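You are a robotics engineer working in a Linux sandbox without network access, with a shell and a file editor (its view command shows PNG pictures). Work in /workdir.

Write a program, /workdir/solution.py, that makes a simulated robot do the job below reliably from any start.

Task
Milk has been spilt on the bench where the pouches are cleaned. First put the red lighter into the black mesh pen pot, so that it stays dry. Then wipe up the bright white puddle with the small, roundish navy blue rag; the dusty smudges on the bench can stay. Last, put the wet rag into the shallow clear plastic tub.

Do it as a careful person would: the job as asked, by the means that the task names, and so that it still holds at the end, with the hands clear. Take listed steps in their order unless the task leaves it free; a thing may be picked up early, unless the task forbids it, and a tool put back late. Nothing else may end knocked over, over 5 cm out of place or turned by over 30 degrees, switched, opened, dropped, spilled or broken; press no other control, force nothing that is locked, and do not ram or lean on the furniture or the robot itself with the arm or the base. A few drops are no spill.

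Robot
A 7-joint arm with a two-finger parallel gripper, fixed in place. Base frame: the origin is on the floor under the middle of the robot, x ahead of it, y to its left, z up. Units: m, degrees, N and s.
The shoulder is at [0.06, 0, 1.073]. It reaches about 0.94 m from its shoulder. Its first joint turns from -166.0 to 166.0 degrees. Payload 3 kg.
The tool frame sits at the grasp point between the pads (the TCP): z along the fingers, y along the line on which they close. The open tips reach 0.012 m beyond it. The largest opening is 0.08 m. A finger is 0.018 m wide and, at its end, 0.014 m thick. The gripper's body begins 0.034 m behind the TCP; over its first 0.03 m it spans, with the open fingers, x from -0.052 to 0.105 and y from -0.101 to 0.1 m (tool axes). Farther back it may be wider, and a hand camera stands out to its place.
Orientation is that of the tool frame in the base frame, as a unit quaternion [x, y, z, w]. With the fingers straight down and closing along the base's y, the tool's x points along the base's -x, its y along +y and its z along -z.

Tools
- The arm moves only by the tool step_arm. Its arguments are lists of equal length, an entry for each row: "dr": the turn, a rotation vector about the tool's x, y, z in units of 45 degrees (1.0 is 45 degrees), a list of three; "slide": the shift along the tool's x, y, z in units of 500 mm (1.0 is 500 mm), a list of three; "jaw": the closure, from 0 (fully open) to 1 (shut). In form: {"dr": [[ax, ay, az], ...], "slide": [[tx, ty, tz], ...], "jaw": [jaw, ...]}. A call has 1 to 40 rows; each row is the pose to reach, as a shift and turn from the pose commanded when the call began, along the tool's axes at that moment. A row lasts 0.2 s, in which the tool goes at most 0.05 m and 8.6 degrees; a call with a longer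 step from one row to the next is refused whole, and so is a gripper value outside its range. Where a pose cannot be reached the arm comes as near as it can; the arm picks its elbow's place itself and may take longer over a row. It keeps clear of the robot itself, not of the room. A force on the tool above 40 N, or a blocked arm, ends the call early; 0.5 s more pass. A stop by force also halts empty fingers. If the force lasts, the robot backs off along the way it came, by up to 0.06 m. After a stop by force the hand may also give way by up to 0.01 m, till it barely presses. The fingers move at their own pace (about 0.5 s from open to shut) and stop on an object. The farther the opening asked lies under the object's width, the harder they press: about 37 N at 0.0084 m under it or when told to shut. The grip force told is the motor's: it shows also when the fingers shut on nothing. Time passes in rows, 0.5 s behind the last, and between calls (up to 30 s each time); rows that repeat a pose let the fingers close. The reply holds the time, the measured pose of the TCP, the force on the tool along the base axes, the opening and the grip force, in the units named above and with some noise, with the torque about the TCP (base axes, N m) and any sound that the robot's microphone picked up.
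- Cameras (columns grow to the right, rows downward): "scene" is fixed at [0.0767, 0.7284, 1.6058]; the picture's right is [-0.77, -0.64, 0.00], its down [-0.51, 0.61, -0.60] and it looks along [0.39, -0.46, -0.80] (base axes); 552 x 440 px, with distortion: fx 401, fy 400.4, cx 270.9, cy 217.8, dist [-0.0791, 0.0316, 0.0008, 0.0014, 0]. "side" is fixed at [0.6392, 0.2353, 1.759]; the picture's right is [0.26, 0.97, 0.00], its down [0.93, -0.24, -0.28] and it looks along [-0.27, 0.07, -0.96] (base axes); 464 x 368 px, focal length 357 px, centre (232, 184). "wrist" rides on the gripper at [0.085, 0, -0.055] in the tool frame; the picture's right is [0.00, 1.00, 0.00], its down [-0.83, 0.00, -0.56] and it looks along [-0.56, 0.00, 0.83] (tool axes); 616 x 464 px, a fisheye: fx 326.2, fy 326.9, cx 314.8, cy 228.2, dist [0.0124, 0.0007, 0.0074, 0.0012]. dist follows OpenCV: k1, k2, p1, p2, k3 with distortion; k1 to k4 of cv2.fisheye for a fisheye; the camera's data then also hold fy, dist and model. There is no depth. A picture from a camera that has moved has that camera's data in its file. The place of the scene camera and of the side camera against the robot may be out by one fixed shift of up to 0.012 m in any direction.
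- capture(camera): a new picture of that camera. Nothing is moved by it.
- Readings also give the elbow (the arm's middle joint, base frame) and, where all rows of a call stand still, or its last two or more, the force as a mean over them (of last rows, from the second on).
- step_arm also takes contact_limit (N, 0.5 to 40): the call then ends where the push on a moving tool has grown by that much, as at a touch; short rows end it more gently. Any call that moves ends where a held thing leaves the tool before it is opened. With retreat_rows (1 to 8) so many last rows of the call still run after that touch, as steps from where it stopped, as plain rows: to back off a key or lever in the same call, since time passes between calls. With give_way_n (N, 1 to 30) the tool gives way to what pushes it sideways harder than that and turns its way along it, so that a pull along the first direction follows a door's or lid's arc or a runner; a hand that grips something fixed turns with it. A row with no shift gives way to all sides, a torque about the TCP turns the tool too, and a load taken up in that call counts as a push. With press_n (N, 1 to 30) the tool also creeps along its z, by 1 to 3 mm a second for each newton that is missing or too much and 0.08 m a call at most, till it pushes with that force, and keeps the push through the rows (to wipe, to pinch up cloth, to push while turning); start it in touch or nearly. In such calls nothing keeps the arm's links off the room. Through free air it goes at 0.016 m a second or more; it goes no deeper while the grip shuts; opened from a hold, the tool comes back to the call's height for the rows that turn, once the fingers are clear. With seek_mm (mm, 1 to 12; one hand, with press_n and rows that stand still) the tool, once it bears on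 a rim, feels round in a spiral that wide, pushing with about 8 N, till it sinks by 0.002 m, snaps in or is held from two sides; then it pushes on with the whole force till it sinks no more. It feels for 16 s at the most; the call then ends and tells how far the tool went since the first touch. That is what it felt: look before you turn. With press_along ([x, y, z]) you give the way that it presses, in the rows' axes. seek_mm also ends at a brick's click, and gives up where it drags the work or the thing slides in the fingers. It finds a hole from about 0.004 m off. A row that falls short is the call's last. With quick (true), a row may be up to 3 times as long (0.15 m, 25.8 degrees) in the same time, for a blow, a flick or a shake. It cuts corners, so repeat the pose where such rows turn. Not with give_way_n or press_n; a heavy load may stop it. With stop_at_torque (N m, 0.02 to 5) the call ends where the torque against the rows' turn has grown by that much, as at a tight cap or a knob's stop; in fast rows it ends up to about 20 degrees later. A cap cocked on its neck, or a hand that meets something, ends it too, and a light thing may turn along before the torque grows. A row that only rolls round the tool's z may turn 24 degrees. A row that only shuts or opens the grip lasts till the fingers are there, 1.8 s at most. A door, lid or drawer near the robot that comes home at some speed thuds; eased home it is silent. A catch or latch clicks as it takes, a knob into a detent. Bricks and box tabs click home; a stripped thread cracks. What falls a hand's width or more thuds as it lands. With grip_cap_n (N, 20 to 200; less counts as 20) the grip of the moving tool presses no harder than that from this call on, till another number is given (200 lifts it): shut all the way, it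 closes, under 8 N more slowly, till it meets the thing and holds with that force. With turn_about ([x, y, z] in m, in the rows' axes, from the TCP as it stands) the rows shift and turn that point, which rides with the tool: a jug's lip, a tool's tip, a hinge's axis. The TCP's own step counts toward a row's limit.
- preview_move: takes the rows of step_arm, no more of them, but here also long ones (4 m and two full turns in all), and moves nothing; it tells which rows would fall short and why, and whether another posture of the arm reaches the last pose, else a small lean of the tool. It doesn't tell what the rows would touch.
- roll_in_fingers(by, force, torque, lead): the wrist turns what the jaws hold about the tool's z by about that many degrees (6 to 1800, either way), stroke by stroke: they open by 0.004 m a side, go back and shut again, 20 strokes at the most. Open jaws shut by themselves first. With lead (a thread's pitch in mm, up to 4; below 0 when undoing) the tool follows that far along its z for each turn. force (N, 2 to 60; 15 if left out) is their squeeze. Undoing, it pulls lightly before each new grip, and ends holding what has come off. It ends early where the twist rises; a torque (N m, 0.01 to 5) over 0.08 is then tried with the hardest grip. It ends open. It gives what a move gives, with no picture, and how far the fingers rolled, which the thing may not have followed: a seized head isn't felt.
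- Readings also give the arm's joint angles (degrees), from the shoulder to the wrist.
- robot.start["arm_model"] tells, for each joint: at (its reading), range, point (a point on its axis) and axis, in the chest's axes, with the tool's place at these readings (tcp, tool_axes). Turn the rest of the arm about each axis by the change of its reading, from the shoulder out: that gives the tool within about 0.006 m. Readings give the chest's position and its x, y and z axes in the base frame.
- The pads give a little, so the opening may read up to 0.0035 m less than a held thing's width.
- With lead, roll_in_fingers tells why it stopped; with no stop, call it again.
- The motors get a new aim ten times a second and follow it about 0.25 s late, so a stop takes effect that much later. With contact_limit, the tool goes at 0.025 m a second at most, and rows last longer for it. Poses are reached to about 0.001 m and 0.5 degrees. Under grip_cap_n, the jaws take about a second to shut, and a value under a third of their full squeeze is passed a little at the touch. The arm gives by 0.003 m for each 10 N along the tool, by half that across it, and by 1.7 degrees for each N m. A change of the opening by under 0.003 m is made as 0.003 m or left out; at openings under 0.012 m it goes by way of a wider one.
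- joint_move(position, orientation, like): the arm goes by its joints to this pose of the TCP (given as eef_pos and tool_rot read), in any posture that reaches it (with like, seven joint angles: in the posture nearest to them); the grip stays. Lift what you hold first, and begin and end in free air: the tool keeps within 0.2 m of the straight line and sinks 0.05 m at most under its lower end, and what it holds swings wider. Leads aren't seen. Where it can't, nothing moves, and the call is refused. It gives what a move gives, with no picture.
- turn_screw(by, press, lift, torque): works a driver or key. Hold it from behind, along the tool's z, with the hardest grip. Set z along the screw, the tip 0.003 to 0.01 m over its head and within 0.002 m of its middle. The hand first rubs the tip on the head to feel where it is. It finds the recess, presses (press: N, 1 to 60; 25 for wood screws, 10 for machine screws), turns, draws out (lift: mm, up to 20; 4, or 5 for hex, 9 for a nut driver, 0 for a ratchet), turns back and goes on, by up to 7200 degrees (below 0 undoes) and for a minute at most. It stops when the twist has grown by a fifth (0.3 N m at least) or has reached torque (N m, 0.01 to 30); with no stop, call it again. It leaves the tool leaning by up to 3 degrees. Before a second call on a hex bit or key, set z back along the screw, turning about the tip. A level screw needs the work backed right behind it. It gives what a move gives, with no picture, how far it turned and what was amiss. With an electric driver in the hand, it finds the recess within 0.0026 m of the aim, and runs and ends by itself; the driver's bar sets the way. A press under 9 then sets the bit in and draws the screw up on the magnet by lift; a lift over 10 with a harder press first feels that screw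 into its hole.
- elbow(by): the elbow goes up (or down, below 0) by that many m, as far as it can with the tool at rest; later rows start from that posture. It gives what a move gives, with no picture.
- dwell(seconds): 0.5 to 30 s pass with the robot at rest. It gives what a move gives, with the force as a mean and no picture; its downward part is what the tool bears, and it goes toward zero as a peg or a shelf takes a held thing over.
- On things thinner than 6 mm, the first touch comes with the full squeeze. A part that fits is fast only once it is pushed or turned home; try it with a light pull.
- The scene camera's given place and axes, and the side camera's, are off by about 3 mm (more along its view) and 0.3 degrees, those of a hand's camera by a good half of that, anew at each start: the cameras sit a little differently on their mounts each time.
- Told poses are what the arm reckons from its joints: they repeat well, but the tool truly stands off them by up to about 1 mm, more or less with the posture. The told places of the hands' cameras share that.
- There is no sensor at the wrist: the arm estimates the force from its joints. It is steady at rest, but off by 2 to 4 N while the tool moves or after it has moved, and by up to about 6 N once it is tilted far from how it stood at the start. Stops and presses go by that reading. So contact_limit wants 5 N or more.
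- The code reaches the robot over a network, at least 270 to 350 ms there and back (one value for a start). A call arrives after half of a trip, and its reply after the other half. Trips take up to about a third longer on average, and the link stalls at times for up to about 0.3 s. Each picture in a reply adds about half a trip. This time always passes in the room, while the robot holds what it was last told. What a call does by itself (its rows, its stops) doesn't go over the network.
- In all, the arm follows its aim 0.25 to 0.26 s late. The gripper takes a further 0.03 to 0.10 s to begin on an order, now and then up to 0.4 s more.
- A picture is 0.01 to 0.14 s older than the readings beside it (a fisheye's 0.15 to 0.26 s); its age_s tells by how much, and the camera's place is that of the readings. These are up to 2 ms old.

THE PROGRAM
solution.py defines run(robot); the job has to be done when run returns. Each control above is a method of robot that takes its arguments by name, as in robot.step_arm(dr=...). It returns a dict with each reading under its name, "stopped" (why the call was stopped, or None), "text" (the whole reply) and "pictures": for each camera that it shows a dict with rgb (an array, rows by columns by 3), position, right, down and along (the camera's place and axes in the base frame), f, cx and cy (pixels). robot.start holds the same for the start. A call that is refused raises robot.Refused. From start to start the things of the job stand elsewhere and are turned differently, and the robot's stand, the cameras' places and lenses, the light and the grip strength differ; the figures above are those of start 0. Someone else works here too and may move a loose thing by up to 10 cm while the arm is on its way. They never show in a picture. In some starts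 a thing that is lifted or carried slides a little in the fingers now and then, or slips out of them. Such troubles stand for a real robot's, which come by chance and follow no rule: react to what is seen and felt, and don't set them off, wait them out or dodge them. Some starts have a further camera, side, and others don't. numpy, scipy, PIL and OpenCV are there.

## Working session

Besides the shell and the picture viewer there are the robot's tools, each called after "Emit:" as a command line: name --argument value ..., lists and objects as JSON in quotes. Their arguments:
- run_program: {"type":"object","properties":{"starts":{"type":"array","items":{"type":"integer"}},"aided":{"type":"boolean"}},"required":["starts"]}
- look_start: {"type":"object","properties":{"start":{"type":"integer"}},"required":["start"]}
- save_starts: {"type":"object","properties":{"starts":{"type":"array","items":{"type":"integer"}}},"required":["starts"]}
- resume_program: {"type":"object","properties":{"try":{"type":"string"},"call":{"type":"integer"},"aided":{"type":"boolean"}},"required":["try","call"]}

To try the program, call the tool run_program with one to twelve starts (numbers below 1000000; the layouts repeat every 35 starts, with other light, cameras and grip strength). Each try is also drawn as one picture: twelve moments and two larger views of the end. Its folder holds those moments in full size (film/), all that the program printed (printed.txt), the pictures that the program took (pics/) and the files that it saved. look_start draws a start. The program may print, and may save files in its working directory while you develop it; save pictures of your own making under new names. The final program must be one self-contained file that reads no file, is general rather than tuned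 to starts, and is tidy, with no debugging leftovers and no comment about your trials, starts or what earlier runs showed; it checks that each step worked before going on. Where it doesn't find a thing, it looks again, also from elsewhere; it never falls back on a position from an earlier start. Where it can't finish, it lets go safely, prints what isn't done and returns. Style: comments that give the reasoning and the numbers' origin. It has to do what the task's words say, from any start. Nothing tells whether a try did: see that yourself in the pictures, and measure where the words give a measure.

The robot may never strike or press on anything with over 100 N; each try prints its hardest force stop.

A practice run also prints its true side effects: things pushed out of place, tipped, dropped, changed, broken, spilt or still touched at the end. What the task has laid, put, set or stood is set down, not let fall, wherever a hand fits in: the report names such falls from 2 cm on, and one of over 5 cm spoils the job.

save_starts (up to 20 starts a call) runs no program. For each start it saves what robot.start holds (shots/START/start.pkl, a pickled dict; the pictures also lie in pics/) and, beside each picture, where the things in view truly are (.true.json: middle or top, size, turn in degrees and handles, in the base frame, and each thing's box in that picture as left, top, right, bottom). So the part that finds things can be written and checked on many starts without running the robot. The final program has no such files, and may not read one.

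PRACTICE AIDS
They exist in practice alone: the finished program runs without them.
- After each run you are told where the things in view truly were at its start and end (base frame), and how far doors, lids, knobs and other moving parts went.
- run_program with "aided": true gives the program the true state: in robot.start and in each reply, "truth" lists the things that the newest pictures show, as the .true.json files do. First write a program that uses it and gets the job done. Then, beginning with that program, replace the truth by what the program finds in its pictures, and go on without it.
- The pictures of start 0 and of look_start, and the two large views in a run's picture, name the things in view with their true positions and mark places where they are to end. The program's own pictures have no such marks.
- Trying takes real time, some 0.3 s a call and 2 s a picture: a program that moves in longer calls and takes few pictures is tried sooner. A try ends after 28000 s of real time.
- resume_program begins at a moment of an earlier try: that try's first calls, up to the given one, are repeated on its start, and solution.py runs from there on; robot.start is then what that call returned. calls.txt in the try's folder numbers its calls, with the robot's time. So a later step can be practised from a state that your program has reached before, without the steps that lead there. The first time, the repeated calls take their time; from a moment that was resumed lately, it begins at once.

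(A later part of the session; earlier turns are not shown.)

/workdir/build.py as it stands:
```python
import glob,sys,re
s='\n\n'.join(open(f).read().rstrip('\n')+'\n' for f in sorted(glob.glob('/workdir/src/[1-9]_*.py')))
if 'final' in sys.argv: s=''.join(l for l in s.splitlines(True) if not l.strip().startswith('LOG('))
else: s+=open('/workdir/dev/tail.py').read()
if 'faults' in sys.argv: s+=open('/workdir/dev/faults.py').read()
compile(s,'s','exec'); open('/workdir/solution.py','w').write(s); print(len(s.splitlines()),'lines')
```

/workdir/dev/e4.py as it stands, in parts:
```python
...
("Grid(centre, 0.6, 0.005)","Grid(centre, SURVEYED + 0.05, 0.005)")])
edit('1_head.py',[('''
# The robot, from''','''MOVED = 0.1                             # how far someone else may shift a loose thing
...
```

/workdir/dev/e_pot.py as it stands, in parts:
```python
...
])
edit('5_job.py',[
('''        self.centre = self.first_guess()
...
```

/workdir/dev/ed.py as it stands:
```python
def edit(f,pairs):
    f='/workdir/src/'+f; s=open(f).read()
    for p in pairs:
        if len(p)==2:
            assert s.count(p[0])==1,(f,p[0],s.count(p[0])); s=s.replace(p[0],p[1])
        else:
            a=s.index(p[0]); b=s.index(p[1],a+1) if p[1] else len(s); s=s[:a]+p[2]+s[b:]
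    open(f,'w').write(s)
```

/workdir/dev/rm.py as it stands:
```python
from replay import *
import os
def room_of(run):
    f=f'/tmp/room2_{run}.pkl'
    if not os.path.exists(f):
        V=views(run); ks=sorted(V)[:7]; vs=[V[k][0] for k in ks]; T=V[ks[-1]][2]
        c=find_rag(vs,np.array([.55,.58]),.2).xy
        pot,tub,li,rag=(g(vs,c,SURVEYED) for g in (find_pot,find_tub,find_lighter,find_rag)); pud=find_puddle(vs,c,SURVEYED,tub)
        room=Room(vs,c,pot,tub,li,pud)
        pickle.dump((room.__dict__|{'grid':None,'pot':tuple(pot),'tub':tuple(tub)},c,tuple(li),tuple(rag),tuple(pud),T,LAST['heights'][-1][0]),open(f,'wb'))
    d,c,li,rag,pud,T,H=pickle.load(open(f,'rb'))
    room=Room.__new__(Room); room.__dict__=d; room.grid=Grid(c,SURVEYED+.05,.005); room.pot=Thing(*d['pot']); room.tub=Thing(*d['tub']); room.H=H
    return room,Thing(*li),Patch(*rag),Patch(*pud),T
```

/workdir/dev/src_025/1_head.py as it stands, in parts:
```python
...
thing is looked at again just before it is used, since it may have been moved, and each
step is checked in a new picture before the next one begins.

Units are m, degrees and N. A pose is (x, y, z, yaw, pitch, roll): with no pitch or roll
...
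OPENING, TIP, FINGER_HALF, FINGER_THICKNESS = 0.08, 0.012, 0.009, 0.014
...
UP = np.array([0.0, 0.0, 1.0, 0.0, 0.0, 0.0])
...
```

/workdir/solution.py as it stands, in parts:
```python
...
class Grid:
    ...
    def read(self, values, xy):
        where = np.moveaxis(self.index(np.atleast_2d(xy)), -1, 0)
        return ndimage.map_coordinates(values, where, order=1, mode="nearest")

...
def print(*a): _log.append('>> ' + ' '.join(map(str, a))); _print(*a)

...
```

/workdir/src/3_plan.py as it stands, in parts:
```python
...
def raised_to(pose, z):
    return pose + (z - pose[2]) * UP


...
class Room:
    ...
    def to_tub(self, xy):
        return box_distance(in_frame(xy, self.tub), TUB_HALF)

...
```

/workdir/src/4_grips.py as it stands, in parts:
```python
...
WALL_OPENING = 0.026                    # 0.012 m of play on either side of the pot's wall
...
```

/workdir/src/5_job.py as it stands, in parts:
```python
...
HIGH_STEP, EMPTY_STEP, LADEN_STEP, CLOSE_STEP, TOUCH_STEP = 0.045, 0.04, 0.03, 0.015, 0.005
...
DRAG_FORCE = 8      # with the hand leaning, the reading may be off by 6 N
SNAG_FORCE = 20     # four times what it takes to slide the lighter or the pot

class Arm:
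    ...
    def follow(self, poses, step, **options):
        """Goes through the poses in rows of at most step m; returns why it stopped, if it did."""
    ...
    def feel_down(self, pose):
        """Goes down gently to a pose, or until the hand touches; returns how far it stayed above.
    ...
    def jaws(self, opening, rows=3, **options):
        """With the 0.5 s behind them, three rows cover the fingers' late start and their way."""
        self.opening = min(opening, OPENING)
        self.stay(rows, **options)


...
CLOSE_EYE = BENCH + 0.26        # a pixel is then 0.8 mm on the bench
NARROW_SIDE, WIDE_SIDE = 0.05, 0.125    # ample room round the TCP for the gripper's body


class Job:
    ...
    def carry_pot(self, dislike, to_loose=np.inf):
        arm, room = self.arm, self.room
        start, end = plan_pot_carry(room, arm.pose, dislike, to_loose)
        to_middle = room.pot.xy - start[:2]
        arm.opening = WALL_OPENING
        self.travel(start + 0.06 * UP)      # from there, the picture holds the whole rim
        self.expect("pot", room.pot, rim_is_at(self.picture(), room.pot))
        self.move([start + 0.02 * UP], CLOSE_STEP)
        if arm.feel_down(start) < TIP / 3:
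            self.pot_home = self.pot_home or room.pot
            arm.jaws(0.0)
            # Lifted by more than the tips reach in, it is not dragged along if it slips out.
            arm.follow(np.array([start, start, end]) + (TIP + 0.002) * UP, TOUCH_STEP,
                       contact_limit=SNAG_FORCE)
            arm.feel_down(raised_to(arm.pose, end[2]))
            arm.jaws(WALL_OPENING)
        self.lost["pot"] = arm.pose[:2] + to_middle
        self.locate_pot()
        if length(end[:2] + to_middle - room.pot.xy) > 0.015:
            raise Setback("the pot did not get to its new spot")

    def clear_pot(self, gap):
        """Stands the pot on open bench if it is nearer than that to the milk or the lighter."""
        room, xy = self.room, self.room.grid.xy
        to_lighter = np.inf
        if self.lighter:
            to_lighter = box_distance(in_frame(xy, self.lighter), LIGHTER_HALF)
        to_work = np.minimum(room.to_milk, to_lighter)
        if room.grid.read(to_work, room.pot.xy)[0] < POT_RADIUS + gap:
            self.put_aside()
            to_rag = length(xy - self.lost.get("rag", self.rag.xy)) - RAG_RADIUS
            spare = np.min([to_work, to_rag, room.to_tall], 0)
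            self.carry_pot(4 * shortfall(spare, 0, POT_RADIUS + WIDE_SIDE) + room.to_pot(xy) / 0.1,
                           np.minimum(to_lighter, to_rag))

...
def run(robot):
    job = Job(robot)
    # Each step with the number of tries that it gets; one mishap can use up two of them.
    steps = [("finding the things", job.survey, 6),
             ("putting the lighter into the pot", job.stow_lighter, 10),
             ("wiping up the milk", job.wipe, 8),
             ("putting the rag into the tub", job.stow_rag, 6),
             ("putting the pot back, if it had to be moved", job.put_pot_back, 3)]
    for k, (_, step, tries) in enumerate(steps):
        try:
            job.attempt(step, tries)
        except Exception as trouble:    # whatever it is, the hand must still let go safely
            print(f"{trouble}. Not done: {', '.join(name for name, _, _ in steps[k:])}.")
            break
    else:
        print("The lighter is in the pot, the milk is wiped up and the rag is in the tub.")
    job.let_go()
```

View /workdir/dev/a.png

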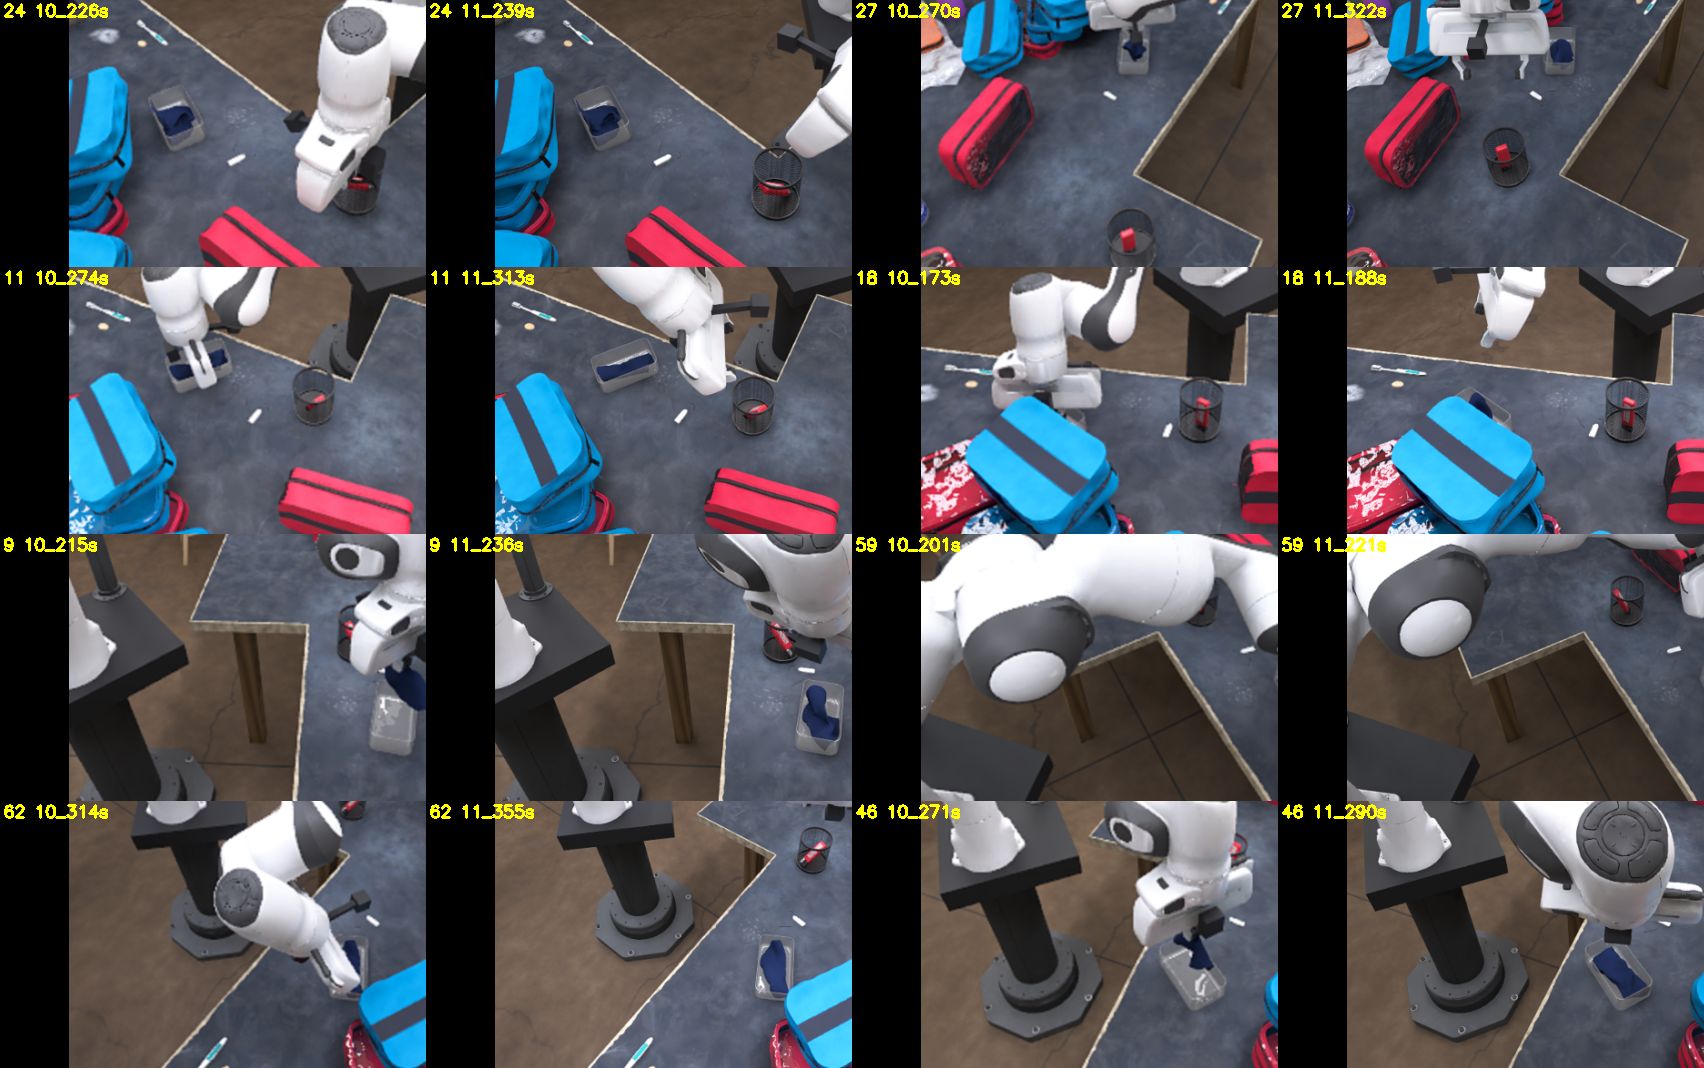

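```bash
cd /workdir/dev; cat > e_tmp.py <<'EOF'
from ed import edit
edit('5_job.py',[
('''NARROW_SIDE, WIDE_SIDE = 0.05, 0.125    # ample room round the TCP for the gripper's body
''','''NARROW_SIDE, WIDE_SIDE = 0.035, 0.116   # the gripper's body from the TCP, with 0.015 m to spare
'''),
('        if arm.feel_down(start) < TIP / 3:','        self.lost["pot"] = arm.pose[:2] + to_middle','''        if arm.feel_down(start) < TIP / 3:
            arm.jaws(0.0)
        if 0.002 < arm.width < 0.01:        # its rim is 0.005 m thick
            self.pot_home = self.pot_home or room.pot
            # Lifted by more than the tips reach in, it is not dragged along if it slips out.
            arm.follow(np.array([start, start, end]) + (TIP + 0.002) * UP, TOUCH_STEP,
                       contact_limit=SNAG_FORCE)
            arm.feel_down(raised_to(arm.pose, end[2]))
        arm.jaws(WALL_OPENING)
'''),
('''            spare = np.min([to_work, to_rag, room.to_tall], 0)
''','''            spare = np.min([to_work, to_rag, room.to_tall, room.to_tub(xy)], 0)
'''),
('''job.stow_lighter, 10)''','''job.stow_lighter, 12)'''),
('''job.wipe, 8)''','''job.wipe, 12)'''),
('''job.stow_rag, 6)''','''job.stow_rag, 8)'''),
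('''job.put_pot_back, 3)''','''job.put_pot_back, 6)'''),
])
edit('1_head.py',[
('''step is checked in a new picture before the next one begins.
''','''step is checked in a new picture before the next one begins. If the pot stands in the way
of the work, it is set aside meanwhile and put back at the end.
'''),
])
EOF
python e_tmp.py; cd ..; python build.py
```

```text
1830 lines
```

Emit:
run_program --starts '[97,132,167,94,99,36,44,55,56,57,58,60]' --aided true

```text
start 97: the program ran to its end; ended at 243 s after 90 calls; force stops 0; side effects: none; picture: runs/032_start97/film.png
truly, at the start (base frame, m): gas lighter middle [0.406, 0.714, 0.766], turned 106.0 degrees; pen pot middle [0.436, 0.508, 0.809], turned 2.0 degrees; navy wiping rag middle [0.631, 0.578, 0.761], its own corners [[0.566, 0.542, 0.761], [0.61, 0.504, 0.761], [0.709, 0.567, 0.761], [0.63, 0.654, 0.761]], 100% lying open; clear plastic tub middle [0.685, 0.415, 0.782], turned 164.0 degrees; grey-lined red pouch middle [0.134, 0.851, 0.847]; lighter key middle [0.421, 0.681, 0.766], slid to -0.0 (shut 0.0, open 0.005); cord end middle [0.193, 0.813, 0.762], turned 22.0 degrees
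truly, at the end (base frame, m): gas lighter middle [0.426, 0.505, 0.802], turned -156.0 degrees; pen pot middle [0.436, 0.508, 0.809], turned 2.0 degrees; navy wiping rag middle [0.685, 0.424, 0.775], its own corners [[0.631, 0.447, 0.797], [0.623, 0.413, 0.781], [0.725, 0.395, 0.765], [0.734, 0.415, 0.765]], 37% lying open; clear plastic tub middle [0.685, 0.415, 0.782], turned 164.0 degrees; deep teal pouch middle [0.824, 0.517, 0.87]; tailor's chalk middle [0.571, 0.5, 0.763], turned 35.0 degrees; shallow teal pouch middle [0.861, 0.591, 0.82]; slim red pouch middle [0.919, 0.435, 0.818]; lighter key middle [0.439, 0.517, 0.771], slid to -0.0 (shut 0.0, open 0.005); slim red pouch middle [0.919, 0.435, 0.779]; slim red pouch middle [0.851, 0.62, 0.778]; black-lined red pouch middle [0.486, 0.759, 0.828]; narrow teal pouch middle [0.813, 0.753, 0.81]; wooden toggle middle [0.849, 0.141, 0.762], turned -45.0 degrees
truly, parts that move: lighter key slides from 0 (shut) to 5 (open) mm: -0 at the start, -0 to -0 on the way, -0 at the end; spray trigger turns from 0 (shut) to 20 (open) degrees: -0 at the start, -0 to -0 on the way, -0 at the end
The lighter is in the pot, the milk is wiped up and the rag is in the tub.

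start 132: the program ran to its end; ended at 249 s after 93 calls; force stops 0; side effects: none; picture: runs/032_start132/film.png
truly, at the start (base frame, m): gas lighter middle [0.406, 0.714, 0.766], turned 106.0 degrees; pen pot middle [0.436, 0.508, 0.809], turned 2.0 degrees; navy wiping rag middle [0.631, 0.578, 0.761], its own corners [[0.566, 0.542, 0.761], [0.61, 0.504, 0.761], [0.709, 0.567, 0.761], [0.63, 0.654, 0.761]], 100% lying open; clear plastic tub middle [0.685, 0.415, 0.782], turned 164.0 degrees
truly, at the end (base frame, m): gas lighter middle [0.43, 0.522, 0.804], turned 160.0 degrees; pen pot middle [0.436, 0.508, 0.809], turned 2.0 degrees; navy wiping rag middle [0.684, 0.426, 0.774], its own corners [[0.636, 0.464, 0.788], [0.626, 0.426, 0.795], [0.718, 0.401, 0.767], [0.724, 0.394, 0.767]], 42% lying open; clear plastic tub middle [0.685, 0.415, 0.782], turned 164.0 degrees; deep teal pouch middle [0.824, 0.517, 0.87]; tailor's chalk middle [0.571, 0.5, 0.763], turned 35.0 degrees; shallow teal pouch middle [0.861, 0.591, 0.82]; slim red pouch middle [0.919, 0.435, 0.818]; slim red pouch middle [0.919, 0.435, 0.779]; slim red pouch middle [0.851, 0.62, 0.778]; black-lined red pouch middle [0.486, 0.759, 0.828]; narrow teal pouch middle [0.813, 0.753, 0.81]; wooden toggle middle [0.849, 0.141, 0.762], turned -45.0 degrees
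truly, parts that move: lighter key slides from 0 (shut) to 5 (open) mm: -0 at the start, -0 to -0 on the way, -0 at the end; spray trigger turns from 0 (shut) to 20 (open) degrees: -0 at the start, -0 to -0 on the way, -0 at the end
The lighter is in the pot, the milk is wiped up and the rag is in the tub.

start 167: the program ran to its end; ended at 237 s after 89 calls; force stops 0; side effects: none; picture: runs/032_start167/film.png
truly, at the start (base frame, m): gas lighter middle [0.406, 0.714, 0.766], turned 106.0 degrees; pen pot middle [0.436, 0.508, 0.809], turned 2.0 degrees; navy wiping rag middle [0.631, 0.578, 0.761], its own corners [[0.566, 0.542, 0.761], [0.61, 0.504, 0.761], [0.709, 0.567, 0.761], [0.63, 0.654, 0.761]], 100% lying open; clear plastic tub middle [0.685, 0.415, 0.782], turned 164.0 degrees
truly, at the end (base frame, m): gas lighter middle [0.435, 0.508, 0.795], turned 131.0 degrees; pen pot middle [0.436, 0.509, 0.809], turned 2.0 degrees; navy wiping rag middle [0.684, 0.414, 0.773], its own corners [[0.635, 0.456, 0.766], [0.633, 0.4, 0.765], [0.741, 0.394, 0.768], [0.689, 0.428, 0.765]], 42% lying open; clear plastic tub middle [0.685, 0.415, 0.782], turned 164.0 degrees; deep teal pouch middle [0.824, 0.517, 0.87]; slim red pouch middle [0.919, 0.435, 0.818]; tailor's chalk middle [0.571, 0.5, 0.763], turned 35.0 degrees; slim red pouch middle [0.919, 0.435, 0.779]; shallow teal pouch middle [0.861, 0.591, 0.82]; lighter key middle [0.458, 0.492, 0.771], slid to -0.0 (shut 0.0, open 0.005); wooden toggle middle [0.849, 0.141, 0.762], turned -45.0 degrees; slim red pouch middle [0.851, 0.62, 0.778]; small toothbrush for seams middle [0.834, 0.1, 0.764], turned -45.0 degrees; narrow teal pouch middle [0.813, 0.753, 0.81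]
truly, parts that move: spray trigger turns from 0 (shut) to 20 (open) degrees: -0 at the start, -0 to -0 on the way, -0 at the end; lighter key slides from 0 (shut) to 5 (open) mm: -0 at the start, -0 to -0 on the way, -0 at the end
The lighter is in the pot, the milk is wiped up and the rag is in the tub.

start 94: the program ran to its end; ended at 250 s after 93 calls; force stops 0; side effects: none; picture: runs/032_start94/film.png
truly, at the start (base frame, m): gas lighter middle [0.433, 0.665, 0.766], turned -118.0 degrees; pen pot middle [0.354, 0.577, 0.809], turned -6.0 degrees; navy wiping rag middle [0.56, 0.649, 0.761], its own corners [[0.496, 0.612, 0.761], [0.539, 0.574, 0.761], [0.638, 0.638, 0.761], [0.559, 0.724, 0.761]], 100% lying open; clear plastic tub middle [0.629, 0.48, 0.782], turned -59.0 degrees; tailor's chalk middle [0.5, 0.571, 0.763], turned 35.0 degrees
truly, at the end (base frame, m): gas lighter middle [0.354, 0.578, 0.794], turned -169.0 degrees; pen pot middle [0.354, 0.577, 0.809], turned -6.0 degrees; navy wiping rag middle [0.625, 0.486, 0.775], its own corners [[0.59, 0.493, 0.765], [0.61, 0.446, 0.784], [0.654, 0.503, 0.78], [0.603, 0.517, 0.768]], 38% lying open; clear plastic tub middle [0.629, 0.48, 0.782], turned -59.0 degrees; deep teal pouch middle [0.753, 0.587, 0.87]; tailor's chalk middle [0.5, 0.571, 0.763], turned 35.0 degrees; shallow teal pouch middle [0.791, 0.661, 0.82]; slim red pouch middle [0.848, 0.505, 0.818]; slim red pouch middle [0.848, 0.505, 0.779]; slim red pouch middle [0.78, 0.69, 0.778]; narrow teal pouch middle [0.743, 0.824, 0.81]; black-lined red pouch middle [0.415, 0.829, 0.828]; wooden toggle middle [0.778, 0.212, 0.762], turned -45.0 degrees; small toothbrush for seams middle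 [0.763, 0.17, 0.764], turned -45.0 degrees
truly, parts that move: lighter key slides from 0 (shut) to 5 (open) mm: -0 at the start, -0 to -0 on the way, -0 at the end; spray trigger turns from 0 (shut) to 20 (open) degrees: -0 at the start, -0 to -0 on the way, -0 at the end
the lighter is not in the fingers; trying again
some milk is left; trying again
some milk is left; trying again
The lighter is in the pot, the milk is wiped up and the rag is in the tub.

start 99: the program ran to its end; ended at 263 s after 99 calls; force stops 0; side effects: none; picture: runs/032_start99/film.png
truly, at the start (base frame, m): gas lighter middle [0.408, 0.665, 0.766], turned 150.0 degrees; pen pot middle [0.411, 0.421, 0.809], turned 146.0 degrees; navy wiping rag middle [0.56, 0.578, 0.761], its own corners [[0.496, 0.542, 0.761], [0.539, 0.504, 0.761], [0.638, 0.567, 0.761], [0.559, 0.654, 0.761]], 100% lying open; clear plastic tub middle [0.735, 0.244, 0.782], turned -49.0 degrees
truly, at the end (base frame, m): gas lighter middle [0.405, 0.413, 0.802], turned -155.0 degrees; pen pot middle [0.411, 0.421, 0.809], turned 146.0 degrees; navy wiping rag middle [0.735, 0.241, 0.774], its own corners [[0.768, 0.192, 0.765], [0.769, 0.219, 0.765], [0.711, 0.304, 0.775], [0.71, 0.251, 0.765]], 41% lying open; clear plastic tub middle [0.735, 0.244, 0.782], turned -49.0 degrees; deep teal pouch middle [0.753, 0.517, 0.87]; slim red pouch middle [0.848, 0.435, 0.818]; wooden toggle middle [0.778, 0.141, 0.762], turned -45.0 degrees; small toothbrush for seams middle [0.763, 0.1, 0.764], turned -45.0 degrees; slim red pouch middle [0.848, 0.435, 0.779]; shallow teal pouch middle [0.791, 0.591, 0.82]; tailor's chalk middle [0.5, 0.5, 0.763], turned 35.0 degrees; slim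 red pouch middle [0.78, 0.62, 0.778]; tape roll on its spool middle [1.034, 0.076, 0.842], turned 172.0 degrees
truly, parts that move: lighter key slides from 0 (shut) to 5 (open) mm: -0 at the start, -0 to -0 on the way, -0 at the end; spray trigger turns from 0 (shut) to 20 (open) degrees: -0 at the start, -0 to -0 on the way, -0 at the end
some milk is left; trying again
The lighter is in the pot, the milk is wiped up and the rag is in the tub.

start 36: the program ran to its end; ended at 176 s after 66 calls; force stops 0; side effects: none; picture: runs/032_start36/film.png
truly, at the start (base frame, m): gas lighter middle [0.198, 0.526, 0.766], turned -22.0 degrees; pen pot middle [0.376, 0.417, 0.809], turned -162.0 degrees; navy wiping rag middle [0.525, 0.543, 0.761], its own corners [[0.46, 0.506, 0.761], [0.504, 0.468, 0.761], [0.603, 0.532, 0.761], [0.524, 0.618, 0.761]], 100% lying open; clear plastic tub middle [0.633, 0.292, 0.782], turned -91.0 degrees; tailor's chalk middle [0.464, 0.465, 0.763], turned 35.0 degrees
truly, at the end (base frame, m): gas lighter middle [0.372, 0.423, 0.801], turned 112.0 degrees; pen pot middle [0.376, 0.416, 0.809], turned -162.0 degrees; navy wiping rag middle [0.63, 0.29, 0.773], its own corners [[0.63, 0.231, 0.768], [0.641, 0.256, 0.765], [0.658, 0.35, 0.768], [0.639, 0.294, 0.765]], 37% lying open; clear plastic tub middle [0.633, 0.292, 0.782], turned -91.0 degrees; deep teal pouch middle [0.718, 0.481, 0.87]; slim red pouch middle [0.813, 0.399, 0.818]; tailor's chalk middle [0.464, 0.465, 0.763], turned 35.0 degrees; slim red pouch middle [0.813, 0.399, 0.779]; shallow teal pouch middle [0.755, 0.555, 0.82]; wooden toggle middle [0.742, 0.106, 0.762], turned -45.0 degrees; small toothbrush for seams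 middle [0.728, 0.064, 0.764], turned -45.0 degrees; slim red pouch middle [0.745, 0.584, 0.778]
truly, parts that move: lighter key slides from 0 (shut) to 5 (open) mm: -0 at the start, -0 to -0 on the way, -0 at the end; spray trigger turns from 0 (shut) to 20 (open) degrees: -0 at the start, -0 to -0 on the way, -0 at the end
the lighter is not to be seen where it was; trying again
The lighter is in the pot, the milk is wiped up and the rag is in the tub.

start 44: the program ran to its end; ended at 175 s after 68 calls; force stops 0; side effects: none; picture: runs/032_start44/film.png
truly, at the start (base frame, m): gas lighter middle [0.479, 0.542, 0.766], turned -167.0 degrees; pen pot middle [0.429, 0.4, 0.809], turned -134.0 degrees; navy wiping rag middle [0.595, 0.543, 0.761], its own corners [[0.531, 0.506, 0.761], [0.574, 0.468, 0.761], [0.673, 0.532, 0.761], [0.594, 0.618, 0.761]], 100% lying open; clear plastic tub middle [0.637, 0.38, 0.782], turned -56.0 degrees
truly, at the end (base frame, m): gas lighter middle [0.422, 0.4, 0.801], turned 155.0 degrees; pen pot middle [0.429, 0.4, 0.809], turned -134.0 degrees; navy wiping rag middle [0.635, 0.379, 0.775], its own corners [[0.588, 0.417, 0.788], [0.585, 0.4, 0.786], [0.666, 0.356, 0.765], [0.683, 0.373, 0.786]], 34% lying open; clear plastic tub middle [0.637, 0.38, 0.782], turned -56.0 degrees; deep teal pouch middle [0.789, 0.481, 0.87]; tailor's chalk middle [0.535, 0.465, 0.763], turned 35.0 degrees; slim red pouch middle [0.884, 0.399, 0.818]; lighter key middle [0.442, 0.397, 0.771], slid to -0.0 (shut 0.0, open 0.005); slim red pouch middle [0.884, 0.399, 0.779]; shallow teal pouch middle [0.826, 0.555, 0.82]; wooden toggle middle [0.813, 0.106, 0.762], turned -45.0 degrees; slim red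 pouch middle [0.816, 0.584, 0.778]; small toothbrush for seams middle [0.798, 0.064, 0.764], turned -45.0 degrees; narrow teal pouch middle [0.778, 0.718, 0.81]
truly, parts that move: spray trigger turns from 0 (shut) to 20 (open) degrees: -0 at the start, -0 to -0 on the way, -0 at the end; lighter key slides from 0 (shut) to 5 (open) mm: -0 at the start, -0 to -0 on the way, -0 at the end
The lighter is in the pot, the milk is wiped up and the rag is in the tub.

start 55: the program ran to its end; ended at 151 s after 55 calls; force stops 0; side effects: none; picture: runs/032_start55/film.png
truly, at the start (base frame, m): gas lighter middle [0.327, 0.437, 0.766], turned -179.0 degrees; pen pot middle [0.43, 0.321, 0.809], turned -41.0 degrees; navy wiping rag middle [0.56, 0.508, 0.761], its own corners [[0.496, 0.471, 0.761], [0.539, 0.433, 0.761], [0.638, 0.496, 0.761], [0.559, 0.583, 0.761]], 100% lying open; clear plastic tub middle [0.732, 0.189, 0.782], turned -134.0 degrees; lighter key middle [0.363, 0.443, 0.766], slid to -0.0 (shut 0.0, open 0.005); tailor's chalk middle [0.5, 0.429, 0.763], turned 35.0 degrees
truly, at the end (base frame, m): gas lighter middle [0.421, 0.331, 0.804], turned 166.0 degrees; pen pot middle [0.43, 0.321, 0.809], turned -41.0 degrees; navy wiping rag middle [0.737, 0.187, 0.775], its own corners [[0.686, 0.148, 0.765], [0.715, 0.152, 0.765], [0.796, 0.212, 0.789], [0.751, 0.21, 0.765]], 39% lying open; clear plastic tub middle [0.732, 0.189, 0.782], turned -134.0 degrees; deep teal pouch middle [0.753, 0.446, 0.87]; slim red pouch middle [0.848, 0.364, 0.818]; wooden toggle middle [0.778, 0.071, 0.762], turned -45.0 degrees; small toothbrush for seams middle [0.763, 0.029, 0.764], turned -45.0 degrees; slim red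 pouch middle [0.848, 0.364, 0.779]; shallow teal pouch middle [0.791, 0.52, 0.82]; tailor's chalk middle [0.5, 0.429, 0.763], turned 35.0 degrees; slim red pouch middle [0.78, 0.549, 0.778]; tape roll on its spool middle [1.034, 0.006, 0.842], turned 172.0 degrees
truly, parts that move: lighter key slides from 0 (shut) to 5 (open) mm: -0 at the start, -0 to -0 on the way, -0 at the end
The lighter is in the pot, the milk is wiped up and the rag is in the tub.

start 56: the program ran to its end; ended at 146 s after 55 calls; force stops 0; side effects: none; picture: runs/032_start56/film.png
truly, at the start (base frame, m): gas lighter middle [0.35, 0.484, 0.766], turned 72.0 degrees; pen pot middle [0.509, 0.389, 0.809], turned -103.0 degrees; navy wiping rag middle [0.56, 0.578, 0.761], its own corners [[0.496, 0.542, 0.761], [0.539, 0.504, 0.761], [0.638, 0.567, 0.761], [0.559, 0.654, 0.761]], 100% lying open; clear plastic tub middle [0.731, 0.273, 0.782], turned -71.0 degrees
truly, at the end (base frame, m): gas lighter middle [0.522, 0.397, 0.804], turned 87.0 degrees; pen pot middle [0.509, 0.389, 0.809], turned -103.0 degrees; navy wiping rag middle [0.724, 0.268, 0.773], its own corners [[0.719, 0.204, 0.787], [0.755, 0.217, 0.767], [0.726, 0.323, 0.765], [0.714, 0.3, 0.765]], 47% lying open; clear plastic tub middle [0.731, 0.273, 0.782], turned -71.0 degrees; deep teal pouch middle [0.753, 0.517, 0.87]; slim red pouch middle [0.848, 0.435, 0.818]; wooden toggle middle [0.778, 0.141, 0.762], turned -45.0 degrees; slim red pouch middle [0.848, 0.435, 0.779]; small toothbrush for seams middle [0.763, 0.1, 0.764], turned -45.0 degrees; shallow teal pouch middle [0.791, 0.591, 0.82]; tailor's chalk middle [0.5, 0.5, 0.763], turned 35.0 degrees; slim red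 pouch middle [0.78, 0.62, 0.778]; tape roll on its spool middle [1.034, 0.076, 0.842], turned 172.0 degrees
truly, parts that move: lighter key slides from 0 (shut) to 5 (open) mm: -0 at the start, -0 to -0 on the way, -0 at the end; spray trigger turns from 0 (shut) to 20 (open) degrees: -0 at the start, -0 to -0 on the way, -0 at the end
The lighter is in the pot, the milk is wiped up and the rag is in the tub.

start 57: the program ran to its end; ended at 151 s after 55 calls; force stops 0; side effects: none; picture: runs/032_start57/film.png
truly, at the start (base frame, m): gas lighter middle [0.361, 0.552, 0.766], turned -149.0 degrees; pen pot middle [0.472, 0.482, 0.809], turned 35.0 degrees; navy wiping rag middle [0.595, 0.614, 0.761], its own corners [[0.531, 0.577, 0.761], [0.574, 0.539, 0.761], [0.673, 0.602, 0.761], [0.594, 0.689, 0.761]], 100% lying open; clear plastic tub middle [0.762, 0.323, 0.782], turned -52.0 degrees; lighter key middle [0.388, 0.575, 0.766], slid to -0.0 (shut 0.0, open 0.005)
truly, at the end (base frame, m): gas lighter middle [0.473, 0.481, 0.795], turned 169.0 degrees; pen pot middle [0.473, 0.481, 0.809], turned 35.0 degrees; navy wiping rag middle [0.767, 0.323, 0.776], its own corners [[0.771, 0.267, 0.798], [0.789, 0.267, 0.77], [0.739, 0.359, 0.765], [0.738, 0.356, 0.765]], 42% lying open; clear plastic tub middle [0.762, 0.323, 0.782], turned -52.0 degrees; deep teal pouch middle [0.789, 0.552, 0.87]; slim red pouch middle [0.884, 0.47, 0.818]; wooden toggle middle [0.813, 0.177, 0.762], turned -45.0 degrees; slim red pouch middle [0.884, 0.47, 0.779]; small toothbrush for seams middle [0.798, 0.135, 0.764], turned -45.0 degrees; lighter key middle [0.501, 0.482, 0.772], slid to -0.0 (shut 0.0, open 0.005); shallow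 teal pouch middle [0.826, 0.626, 0.82]; tailor's chalk middle [0.535, 0.535, 0.763], turned 35.0 degrees; slim red pouch middle [0.816, 0.655, 0.778]
truly, parts that move: lighter key slides from 0 (shut) to 5 (open) mm: -0 at the start, -0 to -0 on the way, -0 at the end; spray trigger turns from 0 (shut) to 20 (open) degrees: -0 at the start, -0 to -0 on the way, -0 at the end
The lighter is in the pot, the milk is wiped up and the rag is in the tub.

start 58: the program ran to its end; ended at 150 s after 56 calls; force stops 0; side effects: none; picture: runs/032_start58/film.png
truly, at the start (base frame, m): gas lighter middle [0.383, 0.645, 0.766], turned -118.0 degrees; pen pot middle [0.36, 0.477, 0.809], turned -137.0 degrees; navy wiping rag middle [0.524, 0.614, 0.761], its own corners [[0.46, 0.577, 0.761], [0.503, 0.539, 0.761], [0.603, 0.603, 0.761], [0.523, 0.689, 0.761]], 100% lying open; clear plastic tub middle [0.527, 0.356, 0.782], turned 54.0 degrees; tailor's chalk middle [0.464, 0.535, 0.763], turned 35.0 degrees; black-lined red pouch middle [0.379, 0.794, 0.828]
truly, at the end (base frame, m): gas lighter middle [0.357, 0.472, 0.801], turned -122.0 degrees; pen pot middle [0.361, 0.478, 0.809], turned -137.0 degrees; navy wiping rag middle [0.526, 0.356, 0.777], its own corners [[0.471, 0.328, 0.765], [0.515, 0.295, 0.765], [0.573, 0.379, 0.765], [0.54, 0.388, 0.765]], 42% lying open; clear plastic tub middle [0.527, 0.356, 0.782], turned 54.0 degrees; deep teal pouch middle [0.718, 0.552, 0.87]; tailor's chalk middle [0.464, 0.535, 0.763], turned 35.0 degrees; slim red pouch middle [0.813, 0.47, 0.818]; slim red pouch middle [0.813, 0.47, 0.779]; shallow teal pouch middle [0.755, 0.626, 0.82]; wooden toggle middle [0.742, 0.177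, 0.762], turned -45.0 degrees; small toothbrush for seams middle [0.728, 0.135, 0.764], turned -45.0 degrees; slim red pouch middle [0.745, 0.655, 0.778]
truly, parts that move: lighter key slides from 0 (shut) to 5 (open) mm: -0 at the start, -0 to -0 on the way, -0 at the end; spray trigger turns from 0 (shut) to 20 (open) degrees: -0 at the start, -0 to -0 on the way, -0 at the end
The lighter is in the pot, the milk is wiped up and the rag is in the tub.

start 60: the program ran to its end; ended at 149 s after 57 calls; force stops 0; side effects: none; picture: runs/032_start60/film.png
truly, at the start (base frame, m): gas lighter middle [0.417, 0.55, 0.766], turned 145.0 degrees; pen pot middle [0.454, 0.395, 0.809], turned -43.0 degrees; navy wiping rag middle [0.595, 0.543, 0.761], its own corners [[0.531, 0.507, 0.761], [0.574, 0.469, 0.761], [0.673, 0.532, 0.761], [0.594, 0.618, 0.761]], 100% lying open; clear plastic tub middle [0.667, 0.24, 0.782], turned -115.0 degrees
truly, at the end (base frame, m): gas lighter middle [0.444, 0.401, 0.803], turned 157.0 degrees; pen pot middle [0.454, 0.395, 0.809], turned -43.0 degrees; navy wiping rag middle [0.669, 0.235, 0.777], its own corners [[0.646, 0.182, 0.786], [0.661, 0.177, 0.768], [0.694, 0.263, 0.765], [0.654, 0.291, 0.765]], 45% lying open; clear plastic tub middle [0.667, 0.24, 0.782], turned -115.0 degrees; deep teal pouch middle [0.789, 0.481, 0.87]; slim red pouch middle [0.883, 0.4, 0.818]; slim red pouch middle [0.884, 0.4, 0.779]; wooden toggle middle [0.813, 0.106, 0.762], turned -45.0 degrees; tailor's chalk middle [0.535, 0.465, 0.763], turned 35.0 degrees; small toothbrush for seams middle [0.798, 0.065, 0.764], turned -45.0 degrees; shallow teal pouch middle [0.826, 0.556, 0.82]; slim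 red pouch middle [0.816, 0.585, 0.778]
truly, parts that move: spray trigger turns from 0 (shut) to 20 (open) degrees: -0 at the start, -0 to -0 on the way, -0 at the end; lighter key slides from 0 (shut) to 5 (open) mm: -0 at the start, -0 to -0 on the way, -0 at the end
The lighter is in the pot, the milk is wiped up and the rag is in the tub.
```

```bash
cd /workdir/dev; python audit.py 032; cd ..; python build.py final; awk 'length>100{print FILENAME": "FNR}' solution.py; grep -n -i 'LOG(\|truth\|pickle\|open(\|trial\|start [0-9]\|earlier run' solution.py; python -m pyflakes solution.py 2>&1 | head; python - <<'EOF'
import ast,re
s=open('/workdir/solution.py').read(); t=ast.parse(s)
names=[n.name for n in ast.walk(t) if isinstance(n,(ast.FunctionDef,ast.ClassDef))]+[x.id for n in t.body if isinstance(n,ast.Assign) for tg in n.targets for x in ast.walk(tg) if isinstance(x,ast.Name)]
print('unused:',[n for n in names if len(re.findall(r'\b'+n+r'\b',s))<2])
EOF
sed -n '/def mind_pot/,/# Moving/p;/# The pot\./,/def take_lighter/p;/def lighter_in_pot/,/# The rag/p;/def wipe/,/def rag_in_tub/p;/def let_go/,$p' solution.py
```

```text
032_start132  27:hand-hull 6  29:hand-hull 6  30:hand-hull 6  32:hand-hull 5
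032_start167
032_start36
032_start44
032_start55
032_start56
032_start57
032_start58
032_start60
032_start94
032_start97
032_start99
1778 lines
173:        logs = np.log(cv2.GaussianBlur(np.asarray(picture["rgb"], np.float32), (0, 0), 0.8) + 8)
208:        greyish &= np.abs(logs[:, 1] - np.log(90)) < 0.6    # neither black nor white
python3.13: No module named pyflakes
unused: ['run']
    def mind_pot(self, view):
        """Stops short of going down if the picture hints that the pot has been moved.

        From so near it scores only half as much as from above, and other things under 0.2.
        """
        pot = find_pot([view], self.room.pot.xy, MOVED + 0.02, least=0.22)
        if pot and 0.015 < length(pot.xy - self.room.pot.xy) < MOVED + 0.01:
            self.expect("pot", pot, False)

    def locate_pot(self):
        if "pot" in self.lost:
            # From here the hand and its load pass over the pot, wherever it stands.
            self.arm.rise(POT_HEIGHT + (self.carry if self.held == "rag" else BENCH + 0.03))
            self.room.pot = self.search("pot", find_pot, RIM)

    # Moving.
    # The pot.

    def carry_pot(self, dislike, to_loose=np.inf):
        arm, room = self.arm, self.room
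        start, end = plan_pot_carry(room, arm.pose, dislike, to_loose)
        to_middle = room.pot.xy - start[:2]
        arm.opening = WALL_OPENING
        self.travel(start + 0.06 * UP)      # from there, the picture holds the whole rim
        self.expect("pot", room.pot, rim_is_at(self.picture(), room.pot))
        self.move([start + 0.02 * UP], CLOSE_STEP)
        if arm.feel_down(start) < TIP / 3:
            arm.jaws(0.0)
        if 0.002 < arm.width < 0.01:        # its rim is 0.005 m thick
            self.pot_home = self.pot_home or room.pot
            # Lifted by more than the tips reach in, it is not dragged along if it slips out.
            arm.follow(np.array([start, start, end]) + (TIP + 0.002) * UP, TOUCH_STEP,
                       contact_limit=SNAG_FORCE)
            arm.feel_down(raised_to(arm.pose, end[2]))
        arm.jaws(WALL_OPENING)
        self.lost["pot"] = arm.pose[:2] + to_middle
        self.locate_pot()
        if length(end[:2] + to_middle - room.pot.xy) > 0.015:
            raise Setback("the pot did not get to its new spot")

    def clear_pot(self, gap):
        """Stands the pot on open bench if it is nearer than that to the milk or the lighter."""
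        room, xy = self.room, self.room.grid.xy
        to_lighter = np.inf
        if self.lighter:
            to_lighter = box_distance(in_frame(xy, self.lighter), LIGHTER_HALF)
        to_work = np.minimum(room.to_milk, to_lighter)
        if room.grid.read(to_work, room.pot.xy)[0] < POT_RADIUS + gap:
            self.put_aside()
            to_rag = length(xy - self.lost.get("rag", self.rag.xy)) - RAG_RADIUS
            spare = np.min([to_work, to_rag, room.to_tall, room.to_tub(xy)], 0)
            self.carry_pot(4 * shortfall(spare, 0, POT_RADIUS + WIDE_SIDE) + room.to_pot(xy) / 0.1,
                           np.minimum(to_lighter, to_rag))

    def put_pot_back(self):
        room, home = self.room, self.pot_home
        if home:
            self.lost.setdefault("pot", room.pot.xy)
            self.locate_pot()
            # Up to 0.05 m off counts as in its place; the rest is a margin.
            if length(room.pot.xy - home.xy) > 0.03:
                self.carry_pot(shortfall(-length(room.grid.xy - home.xy), -0.03, 0))

    # The lighter.

    def reach_lighter(self, pose, opening):
        """Comes over the lighter, makes sure that it is still there, and goes down to the pose."""
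        self.arm.opening = opening
        self.travel(pose + 0.045 * UP)
        view = self.picture()
        self.mind_pot(view)
        # If something hides the lighter or stops the hand, it may be the pot all the same.
        self.lost.update(lighter=self.lighter.xy, pot=self.room.pot.xy)
        self.expect("lighter", self.lighter, lighter_is_at(view, self.lighter))
        self.move([pose + 0.025 * UP], CLOSE_STEP)      # clear of it even on its narrow side
        if self.arm.feel_down(pose) > LIGHTER_THICKNESS / 3:
            self.room.failed.append(pose)
            raise Setback("the hand met something on its way down to the lighter")
        del self.lost["pot"]

    def take_lighter(self, grip):
    def lighter_in_pot(self):
        """Whether a view from above shows red within the rim: a third of the lighter's end."""
        room = self.room
        view = self.look_at(room.pot.xy)
        pot = find_pot([view], room.pot.xy, 0.03)
        if not pot:
            raise self.missing("pot", room.pot)
        room.pot, grid = pot, Grid(pot.xy, POT_RADIUS, 0.001)
        red = (view.lay("red", grid, BENCH + POT_HEIGHT / 2) > 0.5) & (room.to_pot(grid.xy) < 0)
        if red.sum() * grid.cell ** 2 > 1e-4:
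            self.lighter = None     # no longer on the bench
        return self.lighter is None

    def stow_lighter(self):
        self.locate_pot()
        if not self.held:
            if "lighter" in self.lost:
                # If it left the fingers near the pot, it may be in there already.
                if self.room.to_pot(self.lost["lighter"]) < 0.07 and self.lighter_in_pot():
                    return
                self.lighter = self.search("lighter", find_lighter)
            self.clear_pot(NARROW_SIDE)
            self.fetch_lighter()
        self.lower_into_pot()
        if not self.lighter_in_pot():
            raise Setback("the lighter is not to be seen in the pot")

    # The rag.
    def wipe(self):
        arm = self.arm
        self.locate_pot()
        self.clear_pot(NARROW_SIDE)
        if not self.held:
            self.take_rag()
        try:
            over, landing, *lanes = plan_wipe(self.room, arm.pose, self.milk)
        except Setback:
            self.clear_pot(WIDE_SIDE)
            raise
        self.travel(raised_to(over, self.carry))
        arm.follow([landing + 0.007 * UP], CLOSE_STEP)
        arm.stay(5, press_n=WIPE_FORCE)
        lanes = [raised_to(pose, arm.pose[2]) for pose in lanes]
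        stopped = arm.follow(lanes, CLOSE_STEP, press_n=WIPE_FORCE)
        self.passes += 1
        arm.rise(self.carry)
        self.check_hold()
        left = self.milk_left()
        if left is not None:
            self.milk = left
            raise Setback("some milk is left" + (f" ({stopped})" if stopped else ""))

    def rag_in_tub(self):
    def let_go(self):
        """Leaves the hand empty and above all that stands on the bench."""
        with suppress(Setback, self.robot.Refused):
            self.attempt(self.put_aside, 3)
        if self.held:       # no way leads to a better spot, so it is lowered where it is
            self.arm.feel_down(raised_to(self.arm.pose, self.grip.pose[2]))
            self.release(LIGHTER_OPENING)
        self.arm.rise(BENCH + 0.25)


def run(robot):
    job = Job(robot)
    # Each step with the number of tries that it gets; one mishap can use up two of them.
    steps = [("finding the things", job.survey, 6),
             ("putting the lighter into the pot", job.stow_lighter, 12),
             ("wiping up the milk", job.wipe, 12),
             ("putting the rag into the tub", job.stow_rag, 8),
             ("putting the pot back, if it had to be moved", job.put_pot_back, 6)]
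    for k, (_, step, tries) in enumerate(steps):
        try:
            job.attempt(step, tries)
        except Exception as trouble:    # whatever it is, the hand must still let go safely
            print(f"{trouble}. Not done: {', '.join(name for name, _, _ in steps[k:])}.")
            break
    else:
        print("The lighter is in the pot, the milk is wiped up and the rag is in the tub.")
    job.let_go()
```

```bash
cd /workdir/dev; python - <<'EOF'
from ed import edit
edit('5_job.py',[('''four times what it takes to slide the lighter or the pot''','''four times what it takes to drag the lighter''')])
EOF
cd ..; python build.py final; cp solution.py dev/solution_033.py; cp -r src dev/src_033; md5sum solution.py; ls runs | sed 's/.*start//' | sort -n | uniq | tr '\n' ' '
```

```text
1778 lines
8ee09c8a1c591a9d73e079bfd89a0f7b  solution.py
0 1 2 3 4 5 6 7 8 9 10 11 12 13 14 15 16 17 18 19 20 21 22 23 24 25 26 27 28 29 30 31 35 36 37 38 39 40 41 42 43 44 45 46 47 48 49 50 51 52 53 54 55 56 57 58 59 60 62 64 70 71 72 73 74 75 76 77 78 79 80 81 82 83 84 85 86 87 88 89 94 97 99 105 106 108 109 110 111 112 114 117 119 121 122 132 167 
```

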